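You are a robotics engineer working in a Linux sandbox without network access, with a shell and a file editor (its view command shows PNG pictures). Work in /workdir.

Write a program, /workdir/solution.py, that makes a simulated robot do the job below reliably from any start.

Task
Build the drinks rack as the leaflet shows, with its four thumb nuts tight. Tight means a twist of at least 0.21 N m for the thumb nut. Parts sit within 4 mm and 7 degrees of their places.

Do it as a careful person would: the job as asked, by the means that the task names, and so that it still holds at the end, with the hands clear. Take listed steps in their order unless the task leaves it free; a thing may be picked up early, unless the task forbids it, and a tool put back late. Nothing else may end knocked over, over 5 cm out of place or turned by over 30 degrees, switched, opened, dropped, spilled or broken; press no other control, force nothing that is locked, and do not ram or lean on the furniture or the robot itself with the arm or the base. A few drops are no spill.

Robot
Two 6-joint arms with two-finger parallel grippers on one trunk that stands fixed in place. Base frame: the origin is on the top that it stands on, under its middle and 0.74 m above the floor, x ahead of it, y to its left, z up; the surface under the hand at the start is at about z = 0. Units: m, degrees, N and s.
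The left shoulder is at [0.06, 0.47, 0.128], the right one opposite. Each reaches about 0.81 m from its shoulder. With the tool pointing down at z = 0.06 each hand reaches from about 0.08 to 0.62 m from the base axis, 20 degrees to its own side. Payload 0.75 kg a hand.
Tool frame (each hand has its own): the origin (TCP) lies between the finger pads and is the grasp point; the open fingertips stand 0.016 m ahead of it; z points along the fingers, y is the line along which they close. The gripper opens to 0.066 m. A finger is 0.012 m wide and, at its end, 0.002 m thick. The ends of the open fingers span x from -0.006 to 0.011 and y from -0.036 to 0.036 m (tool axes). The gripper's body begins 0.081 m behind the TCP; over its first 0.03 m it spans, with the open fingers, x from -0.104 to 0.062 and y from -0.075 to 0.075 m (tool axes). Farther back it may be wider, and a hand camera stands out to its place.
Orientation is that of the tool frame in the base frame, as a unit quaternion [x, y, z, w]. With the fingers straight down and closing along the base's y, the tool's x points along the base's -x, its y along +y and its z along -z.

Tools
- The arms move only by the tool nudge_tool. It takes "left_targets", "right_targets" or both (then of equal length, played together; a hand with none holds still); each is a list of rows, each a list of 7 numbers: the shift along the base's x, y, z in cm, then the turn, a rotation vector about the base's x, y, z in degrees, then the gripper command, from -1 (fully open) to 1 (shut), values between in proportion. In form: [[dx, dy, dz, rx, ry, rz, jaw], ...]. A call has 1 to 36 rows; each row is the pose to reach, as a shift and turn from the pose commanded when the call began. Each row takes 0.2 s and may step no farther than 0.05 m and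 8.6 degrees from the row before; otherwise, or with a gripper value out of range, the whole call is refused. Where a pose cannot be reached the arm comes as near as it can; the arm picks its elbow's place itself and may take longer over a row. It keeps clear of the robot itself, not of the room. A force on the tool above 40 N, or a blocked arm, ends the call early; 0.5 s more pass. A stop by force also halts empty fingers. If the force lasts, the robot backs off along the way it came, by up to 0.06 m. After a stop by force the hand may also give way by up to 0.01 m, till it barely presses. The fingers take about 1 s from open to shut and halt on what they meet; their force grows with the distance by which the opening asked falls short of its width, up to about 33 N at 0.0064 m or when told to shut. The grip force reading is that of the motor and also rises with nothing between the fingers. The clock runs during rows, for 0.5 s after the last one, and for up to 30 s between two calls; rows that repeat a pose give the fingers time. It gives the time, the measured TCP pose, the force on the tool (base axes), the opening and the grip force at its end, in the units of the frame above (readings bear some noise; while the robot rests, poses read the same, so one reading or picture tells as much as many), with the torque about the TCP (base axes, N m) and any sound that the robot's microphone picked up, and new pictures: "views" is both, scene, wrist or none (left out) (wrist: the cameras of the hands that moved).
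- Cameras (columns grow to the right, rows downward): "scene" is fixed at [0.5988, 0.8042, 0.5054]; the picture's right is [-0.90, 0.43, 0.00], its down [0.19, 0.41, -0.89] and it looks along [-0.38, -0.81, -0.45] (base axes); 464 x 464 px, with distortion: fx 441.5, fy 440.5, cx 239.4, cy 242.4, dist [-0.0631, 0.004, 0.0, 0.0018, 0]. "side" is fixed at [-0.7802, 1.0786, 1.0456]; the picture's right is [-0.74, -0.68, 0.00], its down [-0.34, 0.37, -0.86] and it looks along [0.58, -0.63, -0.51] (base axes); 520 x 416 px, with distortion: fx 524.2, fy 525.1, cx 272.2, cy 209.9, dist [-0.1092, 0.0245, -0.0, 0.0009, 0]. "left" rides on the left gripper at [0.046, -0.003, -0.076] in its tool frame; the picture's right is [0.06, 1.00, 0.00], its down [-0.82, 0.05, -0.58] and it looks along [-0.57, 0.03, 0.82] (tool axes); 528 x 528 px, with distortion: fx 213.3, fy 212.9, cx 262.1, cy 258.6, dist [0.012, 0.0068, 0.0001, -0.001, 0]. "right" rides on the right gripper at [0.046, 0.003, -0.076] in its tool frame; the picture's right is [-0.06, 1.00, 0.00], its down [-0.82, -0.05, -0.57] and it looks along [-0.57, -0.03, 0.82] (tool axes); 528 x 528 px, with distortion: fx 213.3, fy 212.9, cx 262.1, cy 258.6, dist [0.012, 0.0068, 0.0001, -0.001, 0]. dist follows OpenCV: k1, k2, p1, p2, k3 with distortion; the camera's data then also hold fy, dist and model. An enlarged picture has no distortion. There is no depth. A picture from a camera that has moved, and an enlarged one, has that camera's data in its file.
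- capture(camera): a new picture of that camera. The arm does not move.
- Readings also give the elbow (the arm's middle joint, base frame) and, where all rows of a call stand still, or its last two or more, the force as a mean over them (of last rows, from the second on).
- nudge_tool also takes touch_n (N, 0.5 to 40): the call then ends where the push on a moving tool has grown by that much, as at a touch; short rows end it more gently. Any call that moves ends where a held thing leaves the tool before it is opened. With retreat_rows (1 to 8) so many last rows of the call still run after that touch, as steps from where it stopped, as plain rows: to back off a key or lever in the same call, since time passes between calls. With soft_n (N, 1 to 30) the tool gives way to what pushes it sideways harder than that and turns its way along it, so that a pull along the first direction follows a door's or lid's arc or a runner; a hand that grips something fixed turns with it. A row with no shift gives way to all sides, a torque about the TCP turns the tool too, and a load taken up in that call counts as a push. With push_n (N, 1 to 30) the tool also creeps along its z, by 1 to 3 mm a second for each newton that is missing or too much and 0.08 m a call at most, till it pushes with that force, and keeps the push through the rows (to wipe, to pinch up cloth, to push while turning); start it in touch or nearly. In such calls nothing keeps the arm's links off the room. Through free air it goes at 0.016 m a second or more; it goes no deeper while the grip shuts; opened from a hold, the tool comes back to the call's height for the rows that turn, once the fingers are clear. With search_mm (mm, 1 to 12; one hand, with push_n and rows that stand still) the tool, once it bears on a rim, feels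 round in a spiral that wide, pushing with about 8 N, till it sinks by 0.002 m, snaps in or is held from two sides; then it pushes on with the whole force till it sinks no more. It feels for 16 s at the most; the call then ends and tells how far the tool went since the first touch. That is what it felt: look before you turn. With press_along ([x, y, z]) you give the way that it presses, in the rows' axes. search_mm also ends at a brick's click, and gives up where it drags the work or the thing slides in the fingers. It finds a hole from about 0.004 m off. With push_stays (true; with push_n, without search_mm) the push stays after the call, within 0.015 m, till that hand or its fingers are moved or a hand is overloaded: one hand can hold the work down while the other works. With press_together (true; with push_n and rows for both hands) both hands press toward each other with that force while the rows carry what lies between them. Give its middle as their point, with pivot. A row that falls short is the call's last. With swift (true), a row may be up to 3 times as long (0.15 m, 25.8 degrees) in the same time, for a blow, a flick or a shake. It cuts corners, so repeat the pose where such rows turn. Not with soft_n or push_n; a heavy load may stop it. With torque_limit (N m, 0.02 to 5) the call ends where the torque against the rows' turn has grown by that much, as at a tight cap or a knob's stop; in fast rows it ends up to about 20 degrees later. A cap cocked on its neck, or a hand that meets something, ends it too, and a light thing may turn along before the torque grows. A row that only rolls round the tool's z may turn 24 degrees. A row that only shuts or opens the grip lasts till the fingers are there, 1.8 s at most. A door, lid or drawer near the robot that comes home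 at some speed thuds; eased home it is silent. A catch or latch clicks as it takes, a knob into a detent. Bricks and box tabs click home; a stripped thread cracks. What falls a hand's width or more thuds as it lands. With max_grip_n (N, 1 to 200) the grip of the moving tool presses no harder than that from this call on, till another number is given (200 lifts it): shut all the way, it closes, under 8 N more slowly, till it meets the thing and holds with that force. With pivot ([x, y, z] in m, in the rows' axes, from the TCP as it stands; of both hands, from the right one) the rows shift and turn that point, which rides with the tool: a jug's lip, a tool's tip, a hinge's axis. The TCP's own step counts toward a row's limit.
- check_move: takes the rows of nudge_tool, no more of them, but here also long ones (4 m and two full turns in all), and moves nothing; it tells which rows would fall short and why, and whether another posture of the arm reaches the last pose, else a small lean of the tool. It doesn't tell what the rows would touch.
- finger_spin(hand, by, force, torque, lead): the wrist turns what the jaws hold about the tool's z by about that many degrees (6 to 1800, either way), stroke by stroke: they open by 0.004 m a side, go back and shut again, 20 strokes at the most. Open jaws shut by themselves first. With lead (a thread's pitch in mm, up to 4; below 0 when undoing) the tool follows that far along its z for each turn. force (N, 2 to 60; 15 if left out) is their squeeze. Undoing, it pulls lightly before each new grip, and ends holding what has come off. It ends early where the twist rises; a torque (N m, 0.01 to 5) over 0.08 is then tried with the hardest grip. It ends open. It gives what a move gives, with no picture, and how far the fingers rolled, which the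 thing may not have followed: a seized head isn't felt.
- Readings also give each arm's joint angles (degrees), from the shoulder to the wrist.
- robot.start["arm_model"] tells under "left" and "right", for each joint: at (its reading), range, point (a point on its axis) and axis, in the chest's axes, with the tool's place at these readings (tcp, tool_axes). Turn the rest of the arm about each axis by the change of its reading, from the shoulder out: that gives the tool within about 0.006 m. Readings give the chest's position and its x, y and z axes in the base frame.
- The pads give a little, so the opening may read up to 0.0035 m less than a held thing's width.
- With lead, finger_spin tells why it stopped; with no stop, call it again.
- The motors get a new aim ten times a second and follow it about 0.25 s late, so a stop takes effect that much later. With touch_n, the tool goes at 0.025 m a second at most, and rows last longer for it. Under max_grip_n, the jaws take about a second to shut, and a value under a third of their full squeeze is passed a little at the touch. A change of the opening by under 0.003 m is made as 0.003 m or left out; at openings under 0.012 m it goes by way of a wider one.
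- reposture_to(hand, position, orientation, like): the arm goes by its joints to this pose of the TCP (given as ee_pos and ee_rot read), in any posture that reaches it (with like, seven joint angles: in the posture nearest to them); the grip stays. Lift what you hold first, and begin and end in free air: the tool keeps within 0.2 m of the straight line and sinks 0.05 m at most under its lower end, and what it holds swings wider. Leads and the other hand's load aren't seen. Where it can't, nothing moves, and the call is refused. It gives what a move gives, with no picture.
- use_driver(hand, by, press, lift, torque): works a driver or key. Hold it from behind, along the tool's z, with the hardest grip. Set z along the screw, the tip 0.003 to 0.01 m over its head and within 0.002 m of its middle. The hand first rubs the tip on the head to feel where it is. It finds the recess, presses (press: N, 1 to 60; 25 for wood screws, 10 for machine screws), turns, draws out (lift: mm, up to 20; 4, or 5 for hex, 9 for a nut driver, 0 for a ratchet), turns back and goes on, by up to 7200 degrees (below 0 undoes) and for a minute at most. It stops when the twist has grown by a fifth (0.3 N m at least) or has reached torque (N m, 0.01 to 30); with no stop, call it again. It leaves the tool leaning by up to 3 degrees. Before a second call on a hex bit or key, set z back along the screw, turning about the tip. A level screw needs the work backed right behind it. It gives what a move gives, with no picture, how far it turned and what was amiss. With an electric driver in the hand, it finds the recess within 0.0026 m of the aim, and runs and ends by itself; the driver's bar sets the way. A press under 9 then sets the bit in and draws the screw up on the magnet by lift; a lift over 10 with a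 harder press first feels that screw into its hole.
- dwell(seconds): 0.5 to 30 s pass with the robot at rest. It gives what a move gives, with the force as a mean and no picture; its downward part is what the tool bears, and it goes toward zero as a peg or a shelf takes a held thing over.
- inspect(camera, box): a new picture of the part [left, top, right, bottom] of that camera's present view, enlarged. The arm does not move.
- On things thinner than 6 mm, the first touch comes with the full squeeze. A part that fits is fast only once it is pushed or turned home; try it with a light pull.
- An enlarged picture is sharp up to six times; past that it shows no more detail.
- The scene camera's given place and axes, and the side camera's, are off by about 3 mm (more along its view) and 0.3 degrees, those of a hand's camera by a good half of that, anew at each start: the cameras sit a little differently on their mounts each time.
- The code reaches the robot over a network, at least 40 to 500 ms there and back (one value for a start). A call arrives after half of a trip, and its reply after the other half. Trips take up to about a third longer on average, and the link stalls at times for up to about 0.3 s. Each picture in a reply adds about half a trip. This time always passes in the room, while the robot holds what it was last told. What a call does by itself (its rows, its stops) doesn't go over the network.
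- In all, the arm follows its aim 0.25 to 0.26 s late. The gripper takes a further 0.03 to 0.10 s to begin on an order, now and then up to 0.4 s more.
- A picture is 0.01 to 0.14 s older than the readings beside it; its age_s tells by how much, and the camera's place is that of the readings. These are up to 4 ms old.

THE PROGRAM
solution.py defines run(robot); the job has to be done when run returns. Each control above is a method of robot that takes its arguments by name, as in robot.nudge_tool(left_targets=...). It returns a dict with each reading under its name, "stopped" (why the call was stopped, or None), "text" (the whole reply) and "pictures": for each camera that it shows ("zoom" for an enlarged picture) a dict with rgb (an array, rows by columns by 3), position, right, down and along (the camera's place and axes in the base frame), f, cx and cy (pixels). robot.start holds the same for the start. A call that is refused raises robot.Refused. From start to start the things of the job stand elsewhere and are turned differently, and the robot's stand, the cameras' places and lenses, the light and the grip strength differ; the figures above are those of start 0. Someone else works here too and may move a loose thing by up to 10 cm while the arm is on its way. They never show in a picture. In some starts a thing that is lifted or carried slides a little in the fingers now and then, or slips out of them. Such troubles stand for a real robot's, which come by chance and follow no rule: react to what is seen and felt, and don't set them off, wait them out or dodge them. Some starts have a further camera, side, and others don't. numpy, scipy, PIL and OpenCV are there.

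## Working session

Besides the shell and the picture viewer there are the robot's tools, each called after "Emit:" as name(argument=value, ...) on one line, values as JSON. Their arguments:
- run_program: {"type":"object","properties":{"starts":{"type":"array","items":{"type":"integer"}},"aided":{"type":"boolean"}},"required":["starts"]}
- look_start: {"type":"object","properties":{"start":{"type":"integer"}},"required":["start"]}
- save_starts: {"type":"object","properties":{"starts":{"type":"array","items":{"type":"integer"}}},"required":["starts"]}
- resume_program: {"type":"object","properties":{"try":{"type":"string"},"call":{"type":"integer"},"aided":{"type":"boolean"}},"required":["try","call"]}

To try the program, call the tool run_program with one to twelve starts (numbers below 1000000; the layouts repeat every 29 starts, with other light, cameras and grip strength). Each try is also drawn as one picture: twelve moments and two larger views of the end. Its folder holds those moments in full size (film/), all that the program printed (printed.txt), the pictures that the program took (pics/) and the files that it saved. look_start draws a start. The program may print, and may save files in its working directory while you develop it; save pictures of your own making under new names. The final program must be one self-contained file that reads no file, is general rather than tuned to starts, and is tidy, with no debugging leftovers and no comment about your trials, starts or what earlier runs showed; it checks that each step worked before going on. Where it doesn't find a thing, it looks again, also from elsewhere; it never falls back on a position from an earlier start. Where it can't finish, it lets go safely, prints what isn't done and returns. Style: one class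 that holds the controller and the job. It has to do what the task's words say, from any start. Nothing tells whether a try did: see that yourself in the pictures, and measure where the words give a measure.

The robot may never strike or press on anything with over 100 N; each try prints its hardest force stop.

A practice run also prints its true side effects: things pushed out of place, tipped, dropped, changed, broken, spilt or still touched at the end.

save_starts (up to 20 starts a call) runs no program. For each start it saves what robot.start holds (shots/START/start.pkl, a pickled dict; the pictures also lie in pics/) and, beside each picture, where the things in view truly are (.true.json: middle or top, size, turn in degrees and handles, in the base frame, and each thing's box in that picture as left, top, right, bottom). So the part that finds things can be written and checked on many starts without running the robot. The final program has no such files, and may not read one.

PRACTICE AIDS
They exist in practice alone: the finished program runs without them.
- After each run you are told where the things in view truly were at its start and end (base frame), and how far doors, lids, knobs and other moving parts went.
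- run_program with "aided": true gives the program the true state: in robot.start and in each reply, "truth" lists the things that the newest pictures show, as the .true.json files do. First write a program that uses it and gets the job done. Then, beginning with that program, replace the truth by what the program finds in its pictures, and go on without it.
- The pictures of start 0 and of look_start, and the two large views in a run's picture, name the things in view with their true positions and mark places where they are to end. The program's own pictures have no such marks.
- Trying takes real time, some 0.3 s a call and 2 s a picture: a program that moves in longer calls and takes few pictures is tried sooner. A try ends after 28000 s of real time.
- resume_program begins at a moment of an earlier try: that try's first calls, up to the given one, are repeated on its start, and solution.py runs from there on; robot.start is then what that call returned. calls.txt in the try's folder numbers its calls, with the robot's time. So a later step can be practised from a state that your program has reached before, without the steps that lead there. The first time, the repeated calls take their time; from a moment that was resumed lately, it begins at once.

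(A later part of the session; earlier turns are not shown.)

```bash
cd /workdir; cat dev/search.py
```

```text
from plan import *

# ---------------------------------------------------------------- finding things

CELL = .004
WALL_POINTS = ([(x, y + side) for _, y in DIVIDER_SLOTS for x in range(-38, 43, 16) for side in (-3, 3)]
               + [(SIGN_SLOT[0], y) for y in range(-72, 73, 12)]
               + [(x + a, y + b) for x, y in TAG_SLOTS for a in (-8, 8) for b in (-16, 0, 16)])
FIELD = np.array([(-.07, -.58), (.68, .58)])
TINTED, DARK = list(COLOURS)[:12], 100


def tint(colours):
    return np.log(np.asarray(colours, np.float32) + 8) @ CONTRAST


def nearest_colour(tints):
    return np.argmin([(((tints - tint(COLOURS[name])) * np.float32([.2, 1, 1])) ** 2).sum(-1) for name in TINTED], 0)


@cache
def skin(kind):
    """Points spread over a shape (from its middle), with their normals, weights and colours: a light and a dark."""
    form, rows = SHAPES[kind], []
    size, middle = form.high - form.low, (form.low + form.high) / 2
    for normal in np.r_[np.eye(3), -np.eye(3)]:
        count = int(1500 * size.min() / (size @ np.abs(normal)))
        ways = (np.outer(np.arange(count), (.8192, .671, .5497)) % 1 - .5) * size - 3 * normal
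        depth, colour, _ = cast([(form, pose(-middle - 3 * normal))], ways, normal)
        rows += [np.r_[3 * normal + way * far, normal, rgb] for way, far, rgb in zip(ways, depth, colour) if far < 9]
    rows = np.float32(rows)
    groups = [rows[mask] for mask in (rows[:, 6:].max(1) >= DARK, rows[:, 6:].max(1) < DARK) if mask.sum() > 20]
    counts = [min(len(group), 140) for group in groups]
    weights = np.repeat([np.sqrt(len(group) / len(rows)) / n for group, n in zip(groups, counts)], counts)
    rows = np.concatenate([group[np.arange(n) * len(group) // n] for group, n in zip(groups, counts)])
    return Record(points=rows[:, :3], normals=rows[:, 3:6], weights=np.float32(weights),
                  group=np.repeat(np.arange(len(groups)), counts), colours=[np.median(g[:, 6:], 0) for g in groups])


def with_spots(tints, width):
    """Adds to a picture's tints how much darker each pixel is than what lies within width of it."""
    light = np.float32(np.nan_to_num(tints[..., 0], nan=4.5))
    return np.dstack([tints, (cv2.morphologyEx(light, cv2.MORPH_BLACKHAT, np.ones((width, width))) / .3 - .5).clip(0, 1)])


def misfit(looks, expected):
    """How unlike two looks are, from 0 to 1; a shadow makes no difference."""
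    off = looks - expected
    off[..., 0] -= np.clip(off[..., 0], -1, .4)
    return 1 - np.exp(-off ** 2 @ (10, 30, 30, 2.5))


def support(clue, kind, places, axes, slack):
    """How well a part at each of many poses, give or take slack, accounts for what is odd in a picture."""
    form, to_camera = skin(kind), inverse(clue.camera)
    middles, R = np.float32(apply(to_camera, places)), np.float32(to_camera[:3, :3] @ axes).transpose(0, 2, 1)
    points, usual = form.points @ R + middles[:, None], np.median(middles[:, 2].clip(.1))
    z, radius = points[..., 2].clip(.03), slack * clue.f / usual
    columns, rows = (np.clip(points[..., k] / z * clue.f + clue.centre[k] + 1.5, 0, len(clue.depth) + 1).astype(int)
                     for k in (0, 1))
    maps = cv2.GaussianBlur(cv2.dilate(clue.maps, np.ones((2 * int(radius) + 1,) * 2)), (0, 0), .3 + radius / 2)
    gains = np.pad(np.atleast_3d(maps), ((1, 1), (1, 1), (0, 0)))[rows, columns, form.group]
    area = np.maximum(-np.einsum('npi,npi->np', form.normals @ R, points), 0) / z * np.minimum(usual / z, 1.2) ** 2
    return (gains * area * (np.pad(clue.depth, 1)[rows, columns] > z - .006)) @ form.weights


class Search(Planner):
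    def tints(self, view):
        """The picture's brightness and hues, with the light judged by the table."""
        tints = np.log(cv2.GaussianBlur(view.image, (0, 0), .6)) @ CONTRAST
        arm, camera = view.arm, self.camera(view.arm)
        if view.f < 1.1 * arm.lens.f:
            ways = rays(view, np.dstack(np.meshgrid(np.arange(view.size[0]), np.arange(200)))) @ camera[:3, :3].T
            spots = camera[:2, 3] - ways[..., :2] * camera[2, 3] / np.minimum(ways[..., 2:], -1e-3)
            top = tints[:200][((spots > FIELD[0] + .1) & (spots < FIELD[1] - .05)).all(2)]
            if len(top) > 5000:
                green = np.median(top[top[:, 1] < np.percentile(top[:, 1], 15) + .05], axis=0)
                arm.casts += [green - tint(COLOURS['table'])] * int(green[1] < -.08)
        return tints - np.median(arm.casts or [0], axis=0)

    def plate_guesses(self, view, colours, kind):
        """Poses at which the outline of a large flat thing fits the colours, seen from above."""
        low, high = SHAPES[kind].boxes[0]
        x, y = np.meshgrid(*[np.arange(a - .1, b + .1, CELL) for a, b in FIELD.T])
        points = apply(inverse(self.camera(view.arm)), np.dstack([x, y, 0 * x + high[2]]))
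        pixels = np.where(points[..., 2:] > .02, project(view, points), -9).astype(np.float32)
        body = TINTED.index('wood' if kind == 'tray' else 'plate')
        likeness = np.float32(colours == body) - np.float32(colours == TINTED.index('table'))
        above = cv2.remap(likeness, pixels[..., 0], pixels[..., 1], cv2.INTER_LINEAR)
        above[(x < FIELD[0, 0]) | (x > FIELD[1, 0]) | (y < FIELD[0, 1]) | (y > FIELD[1, 1])] = 0
        grid = np.dstack(np.meshgrid(*[np.arange(-55, 56) * CELL] * 2))
        yaws, scores = np.arange(0, 180, 4) * DEG, []
        for yaw in yaws:
            outside = (np.abs(grid @ spin(2, yaw)[:2, :2]) - (high - low)[:2] / 2).max(2)
            template = np.select([outside < -.03, outside < 0, outside < .02], [.4, 1, -1]).astype(np.float32)
            scores.append(cv2.filter2D(above, -1, template, borderType=cv2.BORDER_CONSTANT) / np.abs(template).sum())
        turned, scores = np.argmax(scores, axis=0), np.max(scores, axis=0)
        for _ in range(2):
            best = np.unravel_index(scores.argmax(), scores.shape)
            if scores[best] < .4:
                return
            self.log('  peak', kind, scores[best], x[best], y[best], yaws[turned[best]] / DEG)
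            scores[np.hypot(x - x[best], y - y[best]) < .15] = 0
            yield [pose((x[best], y[best], 0), spin(2, yaws[turned[best]] + half)) @ pose(-(low + high) * [.5, .5, 0])
                   for half in (0, np.pi)]

    def deck_guesses(self, view, colours):
        """Poses near where the deck fell, at any height and lean, at which it accounts best for the picture."""
        plate, high, last = TINTED.index('plate'), self.deck.shape.boxes[0, 1], self.deck.last
        expected = cv2.resize(self.expected(view)[0], tuple(view.size.tolist()), interpolation=cv2.INTER_NEAREST)
        cover = np.select([(expected < 0) | (colours == TINTED.index('nut')), colours != plate, expected == plate],
                          [0, -1, .2], 1)
        light = np.log(view.image.mean(2))
        dark = np.clip(cv2.morphologyEx(light, cv2.MORPH_BLACKHAT, np.ones((17, 17))) - .2, 0, .6) * (expected >= 0)
        face = np.array(list(product(np.linspace(-.9, .9, 8), np.linspace(-.95, .95, 16), (1,)))) * high
        walls = np.array([(x, y, FLOOR + 5) for x, y in WALL_POINTS]) * MM
        points, to_camera = np.r_[face, walls] - high[2] * UP, inverse(self.camera(view.arm))
        heading = spin(2, np.arctan2(last[1, 0], last[0, 0]))
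        for width in (1, 1, 2, 4):
            prior = np.array([.02 * width, .08, .06, .4, .1 * width, .12 * width])
            samples = self.random.normal(size=(6000, 6)) * prior + (0, 0, .05, 0, 0, 0)
            for spread in .5 * .8 ** np.arange(14):
                axes = heading @ Rotation.from_euler('yxz', samples[:, [4, 3, 5]]).as_matrix()
                places = last[:3, 3] * [1, 1, 0] + samples[:, :3] @ heading.T
                places[:, 2] = np.abs(places[:, 2]) + high[2] + np.abs(axes[:, 2, :2]) @ high[:2]
                seen = apply(to_camera, points @ axes.transpose(0, 2, 1) + places[:, None])
                columns, rows = np.clip(project(view, seen) + 1.5, 0, view.size + 1).astype(int).transpose(2, 0, 1)
                size = -(seen @ (to_camera[:3, :3] @ axes[:, :, 2:]))[..., 0] / np.linalg.norm(seen, axis=2) ** 3
                lines = np.pad(cv2.GaussianBlur(dark, (0, 0), 1 + 12 * spread), 1)[rows, columns]
                scores = ((np.pad(cover, 1)[rows, columns] * np.clip(size, 0, 40))[:, :len(face)].mean(1) / 12
                          + 3 * (lines[:, len(face):].mean(1) - lines[:, :len(face)].mean(1))
                          - .01 * ((samples / prior) ** 2).sum(1) - (size.min(1) < 1))
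                best = np.argsort(-scores)[:80]
                samples = np.repeat(samples[best], 25, 0)
                samples += self.random.normal(size=samples.shape) * spread * (.04, .06, .05, .3, .2, .2)
            self.log('  tumbled', scores[best[0]], places[best[0]] * 1000, axes[best[0], :, 2])
            if scores[best[0]] > .1:
                yield [pose(places[best[0]], axes[best[0]] @ spin(2, half)) @ pose(-high[2] * UP) for half in (0, np.pi)]

    def clues(self, view, thing):
        """For every second pixel: how much better each of a part's colours explains it than all that is known."""
        ways, camera = rays(view, np.dstack(np.meshgrid(*[np.arange(0, n, 2) for n in view.size]))), self.camera(view.arm)
        depth, colour, who = cast(self.scene(view.arm), ways.reshape(-1, 3), view.up)
        colour[np.isin(who, [k for k, t in enumerate(self.things) if t is self.leaflet])] = np.nan
        depth = depth.reshape(ways.shape[:2]).clip(0, 9)
        width = 2 * int((.04 if thing.kind == 'nut' else .011) * view.f / 4 / np.median(depth[:100])) + 3
        looks, known = with_spots(self.tints(view)[::2, ::2], width), with_spots(tint(colour).reshape(ways.shape), width)
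        odd = np.min([misfit(looks, np.roll(known, shift, (0, 1))) for shift in product((-1, 0, 1), repeat=2)], 0)
        maps = [np.nan_to_num(odd) - misfit(looks, np.r_[tint(c), c.max() < DARK]) for c in skin(thing.kind).colours]
        return Record(maps=np.float32(np.dstack(maps)), depth=depth, camera=camera, f=float(view.f) / 2,
                      centre=(view.centre / 2).tolist(), spots=apply(camera, ways * depth[..., None]))

    def tumbled_guess(self, thing, clues):
        """The pose, at any lean, at which a fallen part accounts best for the clues, and how well it does."""
        half, points = (thing.shape.high - thing.shape.low) / 2, skin(thing.kind).points
        size, count = np.linalg.norm(half), 12000
        seeds = np.concatenate([np.dstack([c.spots, unit(c.camera[:3, 3] - c.spots), cv2.blur(c.maps.max(2), (3, 3))])
                                .reshape(-1, 7) for c in clues])
        chances = seeds[:, 6].clip(0) ** 3 * ((seeds[:, :2] > FIELD[0]) & (seeds[:, :2] < FIELD[1])).all(1) + 1e-12
        seeds = self.random.choice(seeds, count, p=chances / chances.sum())
        axes = (Rotation.from_rotvec(np.outer(self.random.uniform(0, 2 * np.pi, count), UP))
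                * Rotation.from_rotvec(self.random.normal(size=(count, 3)) * .25)
                * Rotation.create_group('O')[self.random.integers(24, size=count)]).as_matrix()
        if thing is self.deck:
            axes = axes[np.resize(np.flatnonzero(axes[:, 2, 2] > .7), count)]
        places = (seeds[:, :3] + seeds[:, 3:6] * self.random.uniform(0, .01 + .4 * size, (count, 1))
                  - np.einsum('nij,nj->ni', axes, self.random.choice(points, count)))
        floors, brood = seeds[:, 2] + size / 2, 1
        for spread in .87 ** np.arange(22):
            heights = np.abs(axes[:, 2]) @ half
            places[:, 2] = np.maximum(places[:, 2], heights)
            scores = np.mean([support(clue, thing.kind, places, axes, .05 * size * spread ** 1.5) for clue in clues], 0)
            scores -= np.maximum(places[:, 2] - heights - floors, 0) * .05 / size
            best = scores.reshape(-1, brood).argmax(1) + np.arange(0, len(scores), brood)
            best = best[np.argsort(-scores[best])[:int(300 * spread ** 1.5)]]
            guess = pose(places[best[0]], axes[best[0]]) @ pose(-middle_of(thing)), scores[best[0]]
            brood = 2400 // len(best)
            best = np.repeat(best, brood)
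            steps = self.random.normal(size=(len(best), 6)) * spread * self.random.random((len(best), 6)) ** 2
            steps[::brood] = 0
            places = places[best] + np.einsum('nij,nj->ni', axes[best], steps[:, :3] * (.3 * size + .5 * half))
            turns = steps[:, 3:] * .4 / np.sqrt(1 - (half / size) ** 2).clip(.3)
            axes, floors = axes[best] @ Rotation.from_rotvec(turns).as_matrix(), floors[best]
        self.log('  tumbled', thing.kind, len(clues), round(float(guess[1]), 3), apply(guess[0], middle_of(thing)) * 1000, guess[0][:3, 2])
        return guess

    def suppose(self, thing, view, T, deviations):
        """Sets a thing at T, where this view seems to show it, so that its error follows the camera's."""
        self.believe(thing, T, deviations)
        ray, J = T[:3, 3] - self.camera(view.arm)[:3, 3], self.sensitivity(view.arm, T[:3, 3])
        J[:2] -= np.outer(ray[:2] / ray[2], J[2])
        J[2:5] = 0
        follows = np.eye(len(self.doubt))
        follows[thing.states] += carry_over(pose(axes=T[:3, :3].T), np.zeros(3)) @ J
        self.doubt = follows @ self.doubt @ follows.T

    def find_plates(self, view, colours):
        """Finds those of the base, the deck and the tray that are still unknown."""
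        for alike in ((self.base, self.deck), (self.tray,)):
            missing = [thing for thing in alike if thing.T is None]
            deviations, finds = doubts(6, .1, .03, 2.5), self.plate_guesses(view, colours, alike[0].kind)
            if alike[-1].fallen:
                deviations, finds = doubts(6, 8, 4, 2.5), self.deck_guesses(view, colours)
            for guesses in finds if missing else ():
                if any(t.T is not None and np.linalg.norm((self.where(t) - guesses[0])[:3, 3]) < .07 for t in alike):
                    continue
                fits = []
                for thing, T in product([thing for thing in missing if thing.T is None], guesses):
                    self.suppose(thing, view, T, deviations)
                    fits.append((self.compare(view, thing), thing))
                    fits[-1][0].good = True
                    self.log('measure', view, thing, fits[-1][0])
                    thing.T = None
                fits.sort(key=lambda entry: -entry[0].score)
                if fits[0][0].count > 200 and fits[0][0].score > max(.62, fits[1][0].score + .08):
                    fit, thing = fits[0]
                    self.suppose(thing, view, fit.T, deviations)
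                    self.measure(view, thing)
                    if all(t.T is not None for t in missing):
                        break

    def expected(self, view):
        """For every third pixel, the colour (-1 if unsure) and the index of the thing that should show there."""
        grid = np.dstack(np.meshgrid(*[np.arange(1, n, 3) for n in view.size]))
        _, colour, who = cast(self.scene(view.arm), rays(view, grid.reshape(-1, 2)), view.up)
        names = np.where(np.isnan(colour[:, 0]), -1, nearest_colour(tint(colour)))
        return names.reshape(grid.shape[:2]), who.reshape(grid.shape[:2])

    def part_guesses(self, view, colours, thing):
        """For each patch of a small part's colour that nothing accounts for: the upright poses that cover it best."""
        form, camera, expected = thing.shape, self.camera(view.arm), self.expected(view)[0]
        name, height = TINTED.index(thing.kind), middle_of(thing)[2]
        blind = cv2.resize(np.uint8((expected == name) | (expected < 0)), tuple(view.size.tolist()),
                           interpolation=cv2.INTER_NEAREST) > 0
        likeness = np.where(blind, 0, np.where(colours == name, 1, -1)).astype(np.float32)
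        mask = cv2.morphologyEx(np.uint8(likeness > 0), cv2.MORPH_OPEN, np.ones((3, 3)))
        _, _, stats, centres = cv2.connectedComponentsWithStats(mask)
        eye, cell, found = camera[:3, 3], np.linalg.norm(form.high - form.low) / 40, []
        for ray, area in zip(rays(view, centres[1:]) @ camera[:3, :3].T, stats[1:, cv2.CC_STAT_AREA]):
            spot = eye + ray * (height - eye[2]) / ray[2]
            if (unit(ray)[2] > -.55 or (spot[:2] < FIELD[0]).any() or (spot[:2] > FIELD[1]).any()
                    or area * (eye[2] / ray[2] / view.f) ** 2 < 1.5e-4):
                continue
            x, y = np.meshgrid(*[at + np.arange(-60, 61) * cell for at in spot[:2]])
            pixels = project(view, apply(inverse(camera), np.dstack([x, y, 0 * x + height]))).astype(np.float32)
            above, guesses = cv2.remap(likeness, pixels[..., 0], pixels[..., 1], cv2.INTER_LINEAR), []
            for yaw in np.arange(0, 1 if thing.kind == 'nut' else 180, 10) * DEG:
                T = pose((*spot[:2], 0), spin(2, yaw))
                corners = apply(T, form.corners) - eye
                corners = (eye + corners * (height - eye[2]) / corners[:, 2:] - spot)[:, :2] / cell + 45
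                inside = cv2.fillConvexPoly(np.zeros((91, 91), np.float32),
                                            cv2.convexHull(np.int32(corners * 16)), 1, cv2.LINE_8, 4)
                rim = cv2.dilate(inside, np.ones((7, 7))) - inside
                score = cv2.matchTemplate(above, inside / inside.sum() - rim / (rim.sum() + 1), cv2.TM_CCORR) / 2
                row, column = np.unravel_index(score.argmax(), score.shape)
                guesses.append((score.max(), pose(((column - 15) * cell, (row - 15) * cell, 0)) @ T))
            guesses.sort(key=lambda guess: -guess[0])
            found += [guesses[:2]] * int(guesses[0][0] > .35)
        return sorted(found, key=lambda guesses: -guesses[0][0])

    def in_the_open(self, thing):
        """Whether the middle of a thing's upper part lies outside all other things."""
        corners, room = self.corners(thing), self.obstacles(self.left, [thing], both=False)
        point = corners.mean(0) * [1, 1, 0] + (corners[:, 2].max() - .002) * UP
        return self.gap(np.r_[point, 0][None], room) > 0

    def corners(self, thing):
        return apply(self.where(thing), thing.shape.corners)

    def find_part(self, arm, thing, T):
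        """Takes an enlarged look at what may be the thing at T, and keeps the pose that matches best."""
        self.believe(thing, T, doubts(3, .3, .5, 5))
        shown = self.in_the_open(thing) and self.seen(arm, self.where(arm), thing) > .3
        corners, thing.T = self.corners(thing), None
        if not shown:
            return
        view, fits, deviations = self.photograph(arm, corners, .025), [], doubts(2, .3, .5, 6)
        for cover, T in next(iter(self.part_guesses(view, nearest_colour(self.tints(view)), thing)), ()):
            self.suppose(thing, view, T, deviations)
            fit = self.compare(view, thing)
            fit.good = fit.score > .62 and fit.count > 25 and cover > .45 and self.in_the_open(thing)
            self.log('measure', view, thing, fit)
            fits += [(fit.score + cover, T)] * int(fit.good)
        thing.T = None
        if fits:
            self.suppose(thing, view, max(fits, key=lambda entry: entry[0])[1], deviations)
            self.measure(view, thing)
            self.log('FOUND', thing.kind, thing.T[:3, 3] * 1000)
            self.log('check', thing)

    def seen(self, arm, tool, target):
        """The share of a thing, or of some points, that the hand's camera has in sight with the tool at this pose."""
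        points = target if isinstance(target, np.ndarray) else apply(self.where(target), hull_points(target.shape))
        points = apply(inverse(self.camera(arm, tool)), points)
        pixels = project(arm.lens, points) / arm.lens.size
        shapes = [entry for entry, thing in zip_longest(self.scene(arm, tool), self.things) if thing is not target]
        depth = cast(shapes, points / points[:, 2:], UP)[0]
        framed = ((pixels > .02) & (pixels < (.98, .85))).all(1) & (points[:, 2] > .02)
        return np.mean(framed & (depth > points[:, 2] - .015))

    def track(self, view, plate):
        """Measures a plate; where the picture shows plainly that it has been pushed, looks for it nearby."""
        whole = plate.parent or plate
        if whole is not plate:
            self.measure(view, whole, least=.5, count=60)
        if self.measure(view, plate, count=60) or not plate.astray:
            return
        self.loosen(whole, doubts(7, 0, 0, 2.5))
        guesses = [whole.T @ pose((x, y, 0), spin(2, yaw * DEG))
                   for x, y, yaw in product((0, -.022, .022), (0, -.022, .022), (0, -7, 7))]
        self.log('ASTRAY', plate.kind)
        wide = self.photograph(view.arm)
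        if not (self.measure(wide, whole, least=.5, count=100)
                or self.measure(wide, whole, guesses[1:], least=.55, count=100, enough=.65)):
            raise RuntimeError(f'the {plate.kind} is not where it was')
        self.measure(view, plate, count=60)

    def look_round(self, arm):
        """Gives a wide picture, after dropping what has gone from its place and finding what stands elsewhere."""
        if not arm.fingers_seen:
            arm.fingers_seen = self.measure(self.photograph(arm, self.corners(arm)), arm, least=.75)
        view = self.photograph(arm)
        plates = (self.base, self.deck, self.tray)
        for thing in plates:
            if thing.T is not None and thing.parent is None:
                self.measure(view, thing, count=100)
        colours = nearest_colour(self.tints(view))
        if all(thing.T is not None for thing in (self.base, self.tray)):
            who, bare = self.expected(view)[1], colours[1::3, 1::3] == TINTED.index('table')
            for k, thing in list(enumerate(self.things)):
                loose = thing.kind in DEPTH and thing.parent is None
                if loose and (who == k).sum() > 25 and bare[who == k].mean() > (.2 if thing is self.deck else .7):
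                    self.loosen(thing, doubts(2, .2, .3, 3))
                    if not self.measure(self.photograph(arm, self.corners(thing), .03), thing, least=.55):
                        self.log('GONE', thing.kind, bare[who == k].mean())
                        self.lose(thing)
        self.find_plates(view, colours)
        if all(thing.T is not None for thing in plates):
            if self.leaflet.T is None:
                self.find_leaflet(view)
            for kind in SMALL:
                missing = [thing for thing in self.everything if thing.T is None and thing.kind == kind and not thing.fallen]
                for guesses in self.part_guesses(view, colours, missing[-1])[:5] if missing else ():
                    if missing:
                        self.find_part(arm, missing[-1], guesses[0][1])
                        missing = [thing for thing in missing if thing.T is None]
        return view

    def find_leaflet(self, view):
        """The leaflet leans somewhere behind the base."""
        guesses = [self.base.T @ pose((x, 0, 0), spin(1, 30 * DEG)) for x in np.arange(.125, .3, .03)]
        self.suppose(self.leaflet, view, guesses[2], doubts(8, .5, .5, 2))
        if not self.measure(view, self.leaflet, guesses[:2] + guesses[3:], least=.65, count=50):
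            self.leaflet.T = None
```

```bash
cd /workdir; sed -n 1,330p dev/skills.py
```

```text
from search import *
U = np.array([1000] * 3 + [1 / DEG] * 3)

# Doubt on a part's pose between the pads, and what is added to it because the part may slide there.
GRIPPED = np.array([1 * MM, .35 * MM, 1.3 * MM, .6 * DEG, 1.7 * DEG, .9 * DEG])
SLIDING = np.array([3 * MM, .1 * MM, 4 * MM, .15 * DEG, 5 * DEG, .15 * DEG])
SEATED = doubts(1, 1, 1.5, 1.5)
# Tool poses from which the left hand (and, mirrored, the right) looks over the table: place, yaw and tilt.
LOOKOUTS = (((.34, .38, .32), 0, 0), ((.29, .14, .30), -30, 5), ((.36, .12, .26), -90, 10), ((.20, .10, .30), -70, 0),
            ((.24, .24, .30), -160, -5), ((.22, .28, .32), 0, -10), ((.44, .30, .27), -10, 5), ((.34, .44, .30), 70, 0))
# Where (mm, in its own axes) the tool may stand before a grip, in the order of liking.
STAND_OFFS = ((-15, 0, -70), (0, 0, -70), (15, 0, -60), (0, 0, -45), (0, 0, -30), (0, 25, -70), (0, -25, -70),
              (-35, 0, -70), (35, 0, -70), (0, 0, -110))
SIGHT = spin(1, -12 * DEG)[:, 2]
# Flat parts show badly to the hand that holds them, so the other hand looks at their face: its axis.
FACES = dict(divider=1, sign=0, deck=2, **{colour: 0 for colour in TAG_COLOURS})
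# Poses that look much the same as the true one: half turns (axis, height of their centre in mm) and shifts.
ALIKE = {kind: [twist(np.r_[0, 0, 0, np.pi * np.eye(3)[axis]], height * MM * UP) for axis, height in turns]
         for kind, turns in dict(nut=[(0, 10)], post=[(0, 70), (0, 80), (0, 90)], deck=[(2, 0)], divider=[(0, 25)],
                                 sign=[(0, 30), (1, 30), (2, 0)], **{c: [(0, 15)] for c in TAG_COLOURS}).items()}
ALIKE['post'] += [pose(.02 * UP), pose(-.02 * UP)]
# Thumb nuts: the height of one that bears on the deck, its thread's pitch, the wrist's sweep in a stroke,
# the twist (N m) that is asked for, and the rise in the wrist's torque that is aimed at.
NUT_SPAN, OFF_AXIS = NUT_WIDTH + .02, 2.5 * MM
NUT_SEAT, PITCH, SWEEP, ASKED, TIGHT = (FLOOR - 1.2) * MM, 1 * MM, 290 * DEG, .21, .31


class Skills(Search):
    def travel(self, arm, q, corners=None):
        """Takes the arm to the posture q through free air, by the given corners or by a way that it finds."""
        if arm.lost or arm.aim is None:
            with suppress(self.robot.Refused):
                self.reposture(arm, arm.q)
        if corners is None and q is not None:
            corners = self.route(arm, q)
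        if corners is None:
            raise RuntimeError('there is no clear way')
        path, step = [arm.q], .04 if self.held(arm) is None else .028
        for corner in corners:
            path += self.between(path[-1], corner, step)
        if (not self.follow(arm, path[1:-1] + [q + share * (path[-2] - q) for share in (.4, .12, 0)])
                and np.linalg.norm((q - arm.q) * JOINT_REACH) > .025):
            raise RuntimeError('the arm was stopped on its way')

    def park(self, arm):
        q = self.posture(arm, pose(arm.shoulder + (.24, -.03 * np.sign(arm.shoulder[1]), .19), pointing(0, 0)))
        if np.abs(q - arm.q).max() > .1:
            self.travel(arm, q)

    def glide(self, arm, T, step=.008, push=None, free=True):
        """Takes the tool straight to T, or leaned as little as it takes to get there."""
        T = self.eased(arm, T)
        path = None if T is None else self.line(arm, self.where(arm), T, step)
        if path is None:
            raise RuntimeError('a place is out of reach')
        if not self.follow(arm, path, push, free) and free and push is None:
            raise RuntimeError('the hand was stopped on its way')

    def miss(self, arm, T, point):
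        """How far a point (in the tool's frame) and the tool's axes are from where they are with the tool at T."""
        now = self.where(arm)
        return np.r_[apply(now, point) - apply(T, point), turn_of(now @ inverse(T))]

    def line_up(self, arm, T, back, point, within=.7 * MM, turned=.8 * DEG, short=np.inf):
        """Nears T from the side of back in short steps, so that no joint turns round, until it ends in line."""
        for attempt in range(3):
            for distance in (.015, .010, .005, 0)[attempt == 0:]:
                self.glide(arm, pose(distance * back) @ T)
            miss = self.miss(arm, self.eased(arm, T), point)
            self.log('  lined up', miss * U)
            if (np.linalg.norm(np.cross(miss[:3], back)) < within and np.linalg.norm(miss[3:]) < turned
                    and abs(miss[:3] @ back) < short):
                return

    def set_fingers(self, arm, opening):
        arm.opening = float(np.clip(opening, 0, FULL_OPEN))
        self.play(arm, [self.resting_aim(arm) if arm.rest is None else arm.rest] * 6)

    # ------------------------------------------------------------ looking

    def go_and_see(self, arm, targets, distance, tilts=(0, 20, 40), liking=lambda sight: 0):
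        """Takes a free hand to where its camera sees some things or points best, from a direction that is liked."""
        centre = np.mean([(t if isinstance(t, np.ndarray) else self.corners(t)).mean(0) for t in targets], 0)
        room, choices = self.obstacles(arm), []
        for yaw, tilt, away in product(range(0, 360, 20), tilts, distance * np.array([1, 1.3, 1.65])):
            axes = pointing(yaw * DEG, tilt * DEG)
            T = pose(centre - axes @ (away * SIGHT + arm.mount[:3, 3]), axes)
            q = self.posture(arm, T, 3 * DEG)
            if q is not None and self.clearance(arm, q, room, FULL_OPEN) > .03:
                sight = np.mean([self.seen(arm, T, target) for target in targets]) + liking(axes @ SIGHT)
                choices.append((1.3 * sight - away - .02 * np.abs(q - arm.q).sum(), q))
        for _, q in sorted(choices, key=lambda choice: -choice[0])[:3]:
            if self.route(arm, q) is not None:
                arm.opening = FULL_OPEN
                self.travel(arm, q)
                return True
        return False

    def watch(self, arm, thing, *more, earlier=()):
        """Takes a free hand to where it sees a thing from the side: before its face, or else unlike earlier cameras."""
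        corners = self.corners(thing)
        face = self.where(thing)[:3, FACES[thing.kind]] if thing.kind in FACES else np.zeros(3)
        used = [unit(corners.mean(0) - camera[:3, 3]) for camera in earlier]

        def liking(sight):
            facing = sight @ face if thing.kind == 'sign' else abs(sight @ face)
            return (.2 if used else .8) * facing - 3 * sum(max(sight @ way - .75, 0) for way in used)

        return self.go_and_see(arm, [thing, *more], .12 + .45 * np.ptp(corners, axis=0).max(), (12, 25, 38, 50), liking)

    def nearest_arm(self, point):
        return self.left if point[1] > 0 else self.right

    def seek(self, thing):
        """Looks for a lost thing in or on the place that it was bound for, and round where it came down."""
        errand, last = thing.errand, thing.last[:3, 3]
        arm = self.nearest_arm(last)
        if (thing.fallen and errand is not None and errand.parent is not None
                and np.hypot(*((self.where(errand.parent) @ errand.slot)[:3, 3] - last)[:2]) < .05):
            axis, angle = (0, 13) if thing.kind in TAG_COLOURS else (0, 4) if thing.kind == 'sign' else (1, 8)
            more = [(-1, 0)] if thing.kind == 'nut' else [(1, 2), (1, -2)] * (thing.kind in TAG_COLOURS)
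            guesses = [raised(errand.slot, share * DEPTH[thing.kind]) @ pose(axes=spin(axis, tilt * angle * DEG))
                       for share, tilt in [(1, 0), (0, 0), (.5, 1), (.5, -1), *more]]
            for eye in (arm, self.other(arm)):
                self.believe(thing, guesses[0], doubts(4, 2.5, 3, 3), errand.parent)
                self.park(self.other(eye))
                if self.watch(eye, thing):
                    if self.measure(self.photograph(eye, self.corners(thing), .04), thing, guesses[1:], least=.65):
                        self.log('check', thing)
                        return
            thing.T = thing.parent = None
        radius, views = .09, ((arm, self.floor(last), .25), (arm, 0, .34))
        if thing is self.deck:
            radius, views = .17, ((arm, 0, .4), (self.other(arm), 0, .4))
        for eye, level, distance in views:
            ring = np.array([(*last[:2], level) + spin(2, a) @ (radius, 0, .01) for a in np.arange(8) * np.pi / 4])
            if thing.T is None:
                self.park(self.other(eye))
                if self.go_and_see(eye, [ring], distance, liking=lambda sight: -sight[2] * (.8 if thing is self.deck else .3)):
                    self.scan(eye)

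    def scan(self, arm):
        """Looks round from where the hand is, and follows up any sign of a fallen part."""
        view = self.look_round(arm)
        fallen = {thing.kind: thing for thing in self.everything if thing.T is None and thing.fallen}
        for thing, clue in [(thing, self.clues(view, thing)) for thing in fallen.values()]:
            if not self.hunt(thing, [clue]):
                thing.T = None

    def hunt(self, thing, clues):
        """Adds pictures from other sides until they agree on a fallen part's pose and its edges show there."""
        eye = None
        while True:
            T, score = self.tumbled_guess(thing, clues)
            self.believe(thing, T, doubts(3, 3, 5, 5))
            if eye is not None and self.in_the_open(thing):
                view = self.photograph(eye, self.corners(thing), .025)
                if self.measure(view, thing, [T @ S for S in ALIKE[thing.kind]], least=.65, count=40):
                    self.log('FOUND', thing.kind, apply(thing.T, middle_of(thing)) * 1000, thing.T[:3, 2])
                    self.log('check', thing)
                    return True
            if score < .025 or len(clues) > 3:
                return False
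            eye = self.nearest_arm(T[:3, 3] * (-1 if len(clues) == 3 and abs(T[1, 3]) < .2 else 1))
            self.park(self.other(eye))
            if not self.watch(eye, thing, earlier=[clue.camera for clue in clues]):
                return False
            view, thing.T = self.photograph(eye, self.corners(thing), .07), None
            for plate in (self.base, self.tray):
                self.measure(view, plate, count=100)
            clues.append(self.clues(view, thing))

    def survey(self, wanted, thorough=False):
        """Looks from one place after another, until the wanted things are known."""
        def found():
            return all(self.known(thing) for thing in wanted)

        for thing in wanted:
            if thing.T is None and thing.last is not None:
                self.seek(thing)
        for jitter, arm in product((0, 1), self.arms):
            side = np.sign(arm.shoulder[1])
            for thing in wanted:
                thing.fallen |= bool(jitter) and thing.T is None and thing.last is not None
            for k, (place, yaw, tilt) in enumerate(LOOKOUTS):
                if found() and not (thorough and not jitter and k < 5):
                    break
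                x, y, z, turned = jitter * self.random.uniform((-.07, -.07, 0, -50), (.07, .07, .05, 50))
                T = pose(np.multiply(place, (1, side, 1)) + (x, y, z), pointing((side * yaw + turned) * DEG, tilt * DEG))
                q = self.posture(arm, T)
                self.park(self.other(arm))
                if q is not None and self.clearance(arm, q, self.obstacles(arm), FULL_OPEN) > .015:
                    arm.opening = FULL_OPEN
                    self.travel(arm, q)
                    self.scan(arm)
        if not found():
            raise RuntimeError('not found: ' + ', '.join(thing.kind for thing in wanted if not self.known(thing)))

    def letter_is_upright(self, view, tag):
        """Whether the letter, which is printed toward a tag's top, shows at the believed end."""
        T = inverse(self.camera(view.arm)) @ self.where(tag)
        y, z = np.meshgrid(np.arange(-12, 12, .25), np.arange(4, 26.1, .25))
        points = apply(T, np.dstack([0 * y - 5.8 * np.sign(T[:3, 3] @ T[:3, 0]), y, z]) * MM)
        pixels = project(view, points).astype(np.float32)
        pale = cv2.remap(view.image.min(2) / view.image.max(2), pixels[..., 0], pixels[..., 1], cv2.INTER_LINEAR)
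        self.log('  letter', z[pale >= (np.median(pale) + pale.max()) / 2].mean() - z.mean())
        return z[pale >= (np.median(pale) + pale.max()) / 2].mean() > z.mean()

    def orient(self, view, thing):
        """Chooses among the poses that look alike. True if the believed one was wrong."""
        believed = thing.T
        if thing.kind in TAG_COLOURS:
            merits = [self.letter_is_upright(view, thing), .5]
        elif thing.kind == 'divider':
            merits = [self.where(thing)[2, 2], 0]
        else:
            merits = []
            for thing.T in [believed] + [believed @ S for S in ALIKE[thing.kind]]:
                fit = self.compare(view, thing)
                merits.append(fit.count * (fit.score - .5) + 3 * (thing.T is believed))
        self.log('  merits', np.array(merits, float))
        thing.T = believed
        if np.argmax(merits):
            self.believe(thing, believed @ ALIKE[thing.kind][np.argmax(merits) - 1], doubts(1.5, 1.5, 2, 2), thing.parent)
            self.measure(view, thing, least=.45)
        return np.argmax(merits) > 0

    def examine(self, thing):
        """Takes another look at a fallen part, and tells which way round it lies."""
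        if thing.parent is None:
            eye = self.nearest_arm(self.where(thing)[:3, 3])
            self.park(self.other(eye))
            self.watch(eye, thing)
            self.loosen(thing, doubts(1.5, 1.5, 2, 2))
            view = self.photograph(eye, self.corners(thing))
            if not self.measure(view, thing, least=.5):
                self.lose(thing)
                raise RuntimeError(f'the {thing.kind} is not where it seemed to be')
            self.orient(view, thing)
            self.log('EXAMINED', thing.kind, apply(thing.T, middle_of(thing)) * 1000, thing.T[:3, 2])
            self.log('check', thing)
        thing.fallen = False

    def gauge(self, arm, thing, view=None):
        """Measures how a thing sits in the fingers, where it may have slid down."""
        if view is None:
            view = self.photograph(arm, self.corners(thing), .02)
        self.loosen(thing, SLIDING, pose(PAD))
        down = -self.where(arm)[2, :3] * [1, 0, 1]
        lengths = dict(nut=(.006,), deck=(.007,)).get(thing.kind, (.007, .014, .021, .028))
        if thing is self.deck:
            self.loosen(thing, doubts(0, 0, .5, .5), pose(PAD))
        self.measure(view, thing, [pose(down * length) @ thing.T for length in lengths], enough=.8)
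        self.log('check', thing)
        self.log('  in hand', untwist(thing.T @ arm.grip.T, PAD) * U)

    def surroundings(self, parent, slot):
        """Points round a place on the rack."""
        if np.abs(slot[:2, 3]).max() < MM:
            return apply(self.where(parent), np.array([(*at, z) for at in CORNERS for z in (46, 90, 130)]) * MM)
        ticks = (-.05, 0, .05)
        return apply(self.where(parent), np.clip(slot[:3, 3] + list(product(ticks, ticks, (.008,))),
                                                 parent.shape.low, parent.shape.high))

    def take_aim(self, eye, arm, thing, parent, near):
        """Measures a held thing and the part of the rack that it goes into."""
        if parent is not None and thing is not self.deck:
            self.track(self.photograph(arm, near, .03), parent)
        if eye is arm:
            self.gauge(arm, thing)
            return
        view = self.photograph(eye, np.r_[near, self.corners(thing)], .02)
        self.track(view, parent)
        for post in self.things:
            if thing is self.deck and post.kind == 'post':
                self.measure(view, post)
        self.gauge(arm, thing, view)
        self.measure(self.photograph(arm, self.corners(thing), .02), thing)
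        self.log('  in hand 2', untwist(thing.T @ arm.grip.T, PAD) * U)

    # ------------------------------------------------------------ handling

    def locate(self, arm, thing):
        """Measures a thing that is about to be taken; drops it from what is known if it isn't there."""
        leaning = np.abs(self.where(thing)[2, :3]).max() < .99
        self.loosen(thing, doubts(2.5, 1.5, 4, 4) if leaning else
                    doubts(2.5, .2, .3, 4) if thing.parent is None else doubts(.4, .1, .3, .3))
        view = self.photograph(arm, self.corners(thing), .03)
        if thing.parent is not None:
            self.track(view, thing.parent)
        if not self.measure(view, thing, least=.45 if leaning else .5):
            self.lose(thing, fallen=self.where(thing)[2, 2] < .99 or self.where(thing)[2, 3] > .006)
            raise RuntimeError(f'the {thing.kind} is not where it was')
        self.log('check', thing)

    def approach(self, arm, thing, grip):
        """A clear posture short of a grip, from which the thing is looked at."""
        T, room, best = self.where(thing) @ grip.T, self.obstacles(arm, both=False), (-np.inf, None)
        for back in STAND_OFFS:
            above = self.eased(arm, T @ pose(np.array(back) * MM))
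            if above is not None and best[0] < 4 * MM:
                q = self.posture(arm, above)
                best = max(best, (self.clearance(arm, q, room, FULL_OPEN), q), key=lambda entry: entry[0])
        return best[1]

    def move_aside(self, thing):
        """Takes a part for which there is no plan to a free spot, held in whatever way it can be."""
        pinch = self.pinch(thing)
        if pinch is None:
            raise RuntimeError(f'the {thing.kind} is out of reach')
        arm, grip = pinch.arm, pinch.grip
        self.log('PINCH', thing.kind, arm.name, grip.tilt, round(grip.width, 3), round(pinch.cost, 1), pinch.place[:3, 3])
        self.park(self.other(arm))
        arm.opening, arm.grip = FULL_OPEN, grip
        self.travel(arm, self.approach(arm, thing, grip))
        self.locate(arm, thing)
        here, arm.opening = self.where(thing), pinch.opening
        for back in (.03, .015, .007, 0):
            self.glide(arm, here @ grip.T @ pose((0, 0, -back)), free=False)
        self.set_fingers(arm, 0)
        self.log('  pinched', arm.width, self.miss(arm, here @ grip.T, PAD) * U)
        grip.width = max(arm.width + MM, 5 * MM)
        if not self.holds(arm):
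            raise RuntimeError(f'the fingers missed the {thing.kind}')
        to_tool = inverse(self.where(arm))
        self.believe(thing, to_tool @ here, doubts(2, .5, 1, 10), arm, to_tool @ pose(here[:3, 3]))
        thing.origin, thing.errand = (None, here), None
        self.glide(arm, raised(self.where(arm), .04), free=False)
        self.put(arm, thing, None, pinch.place)
```

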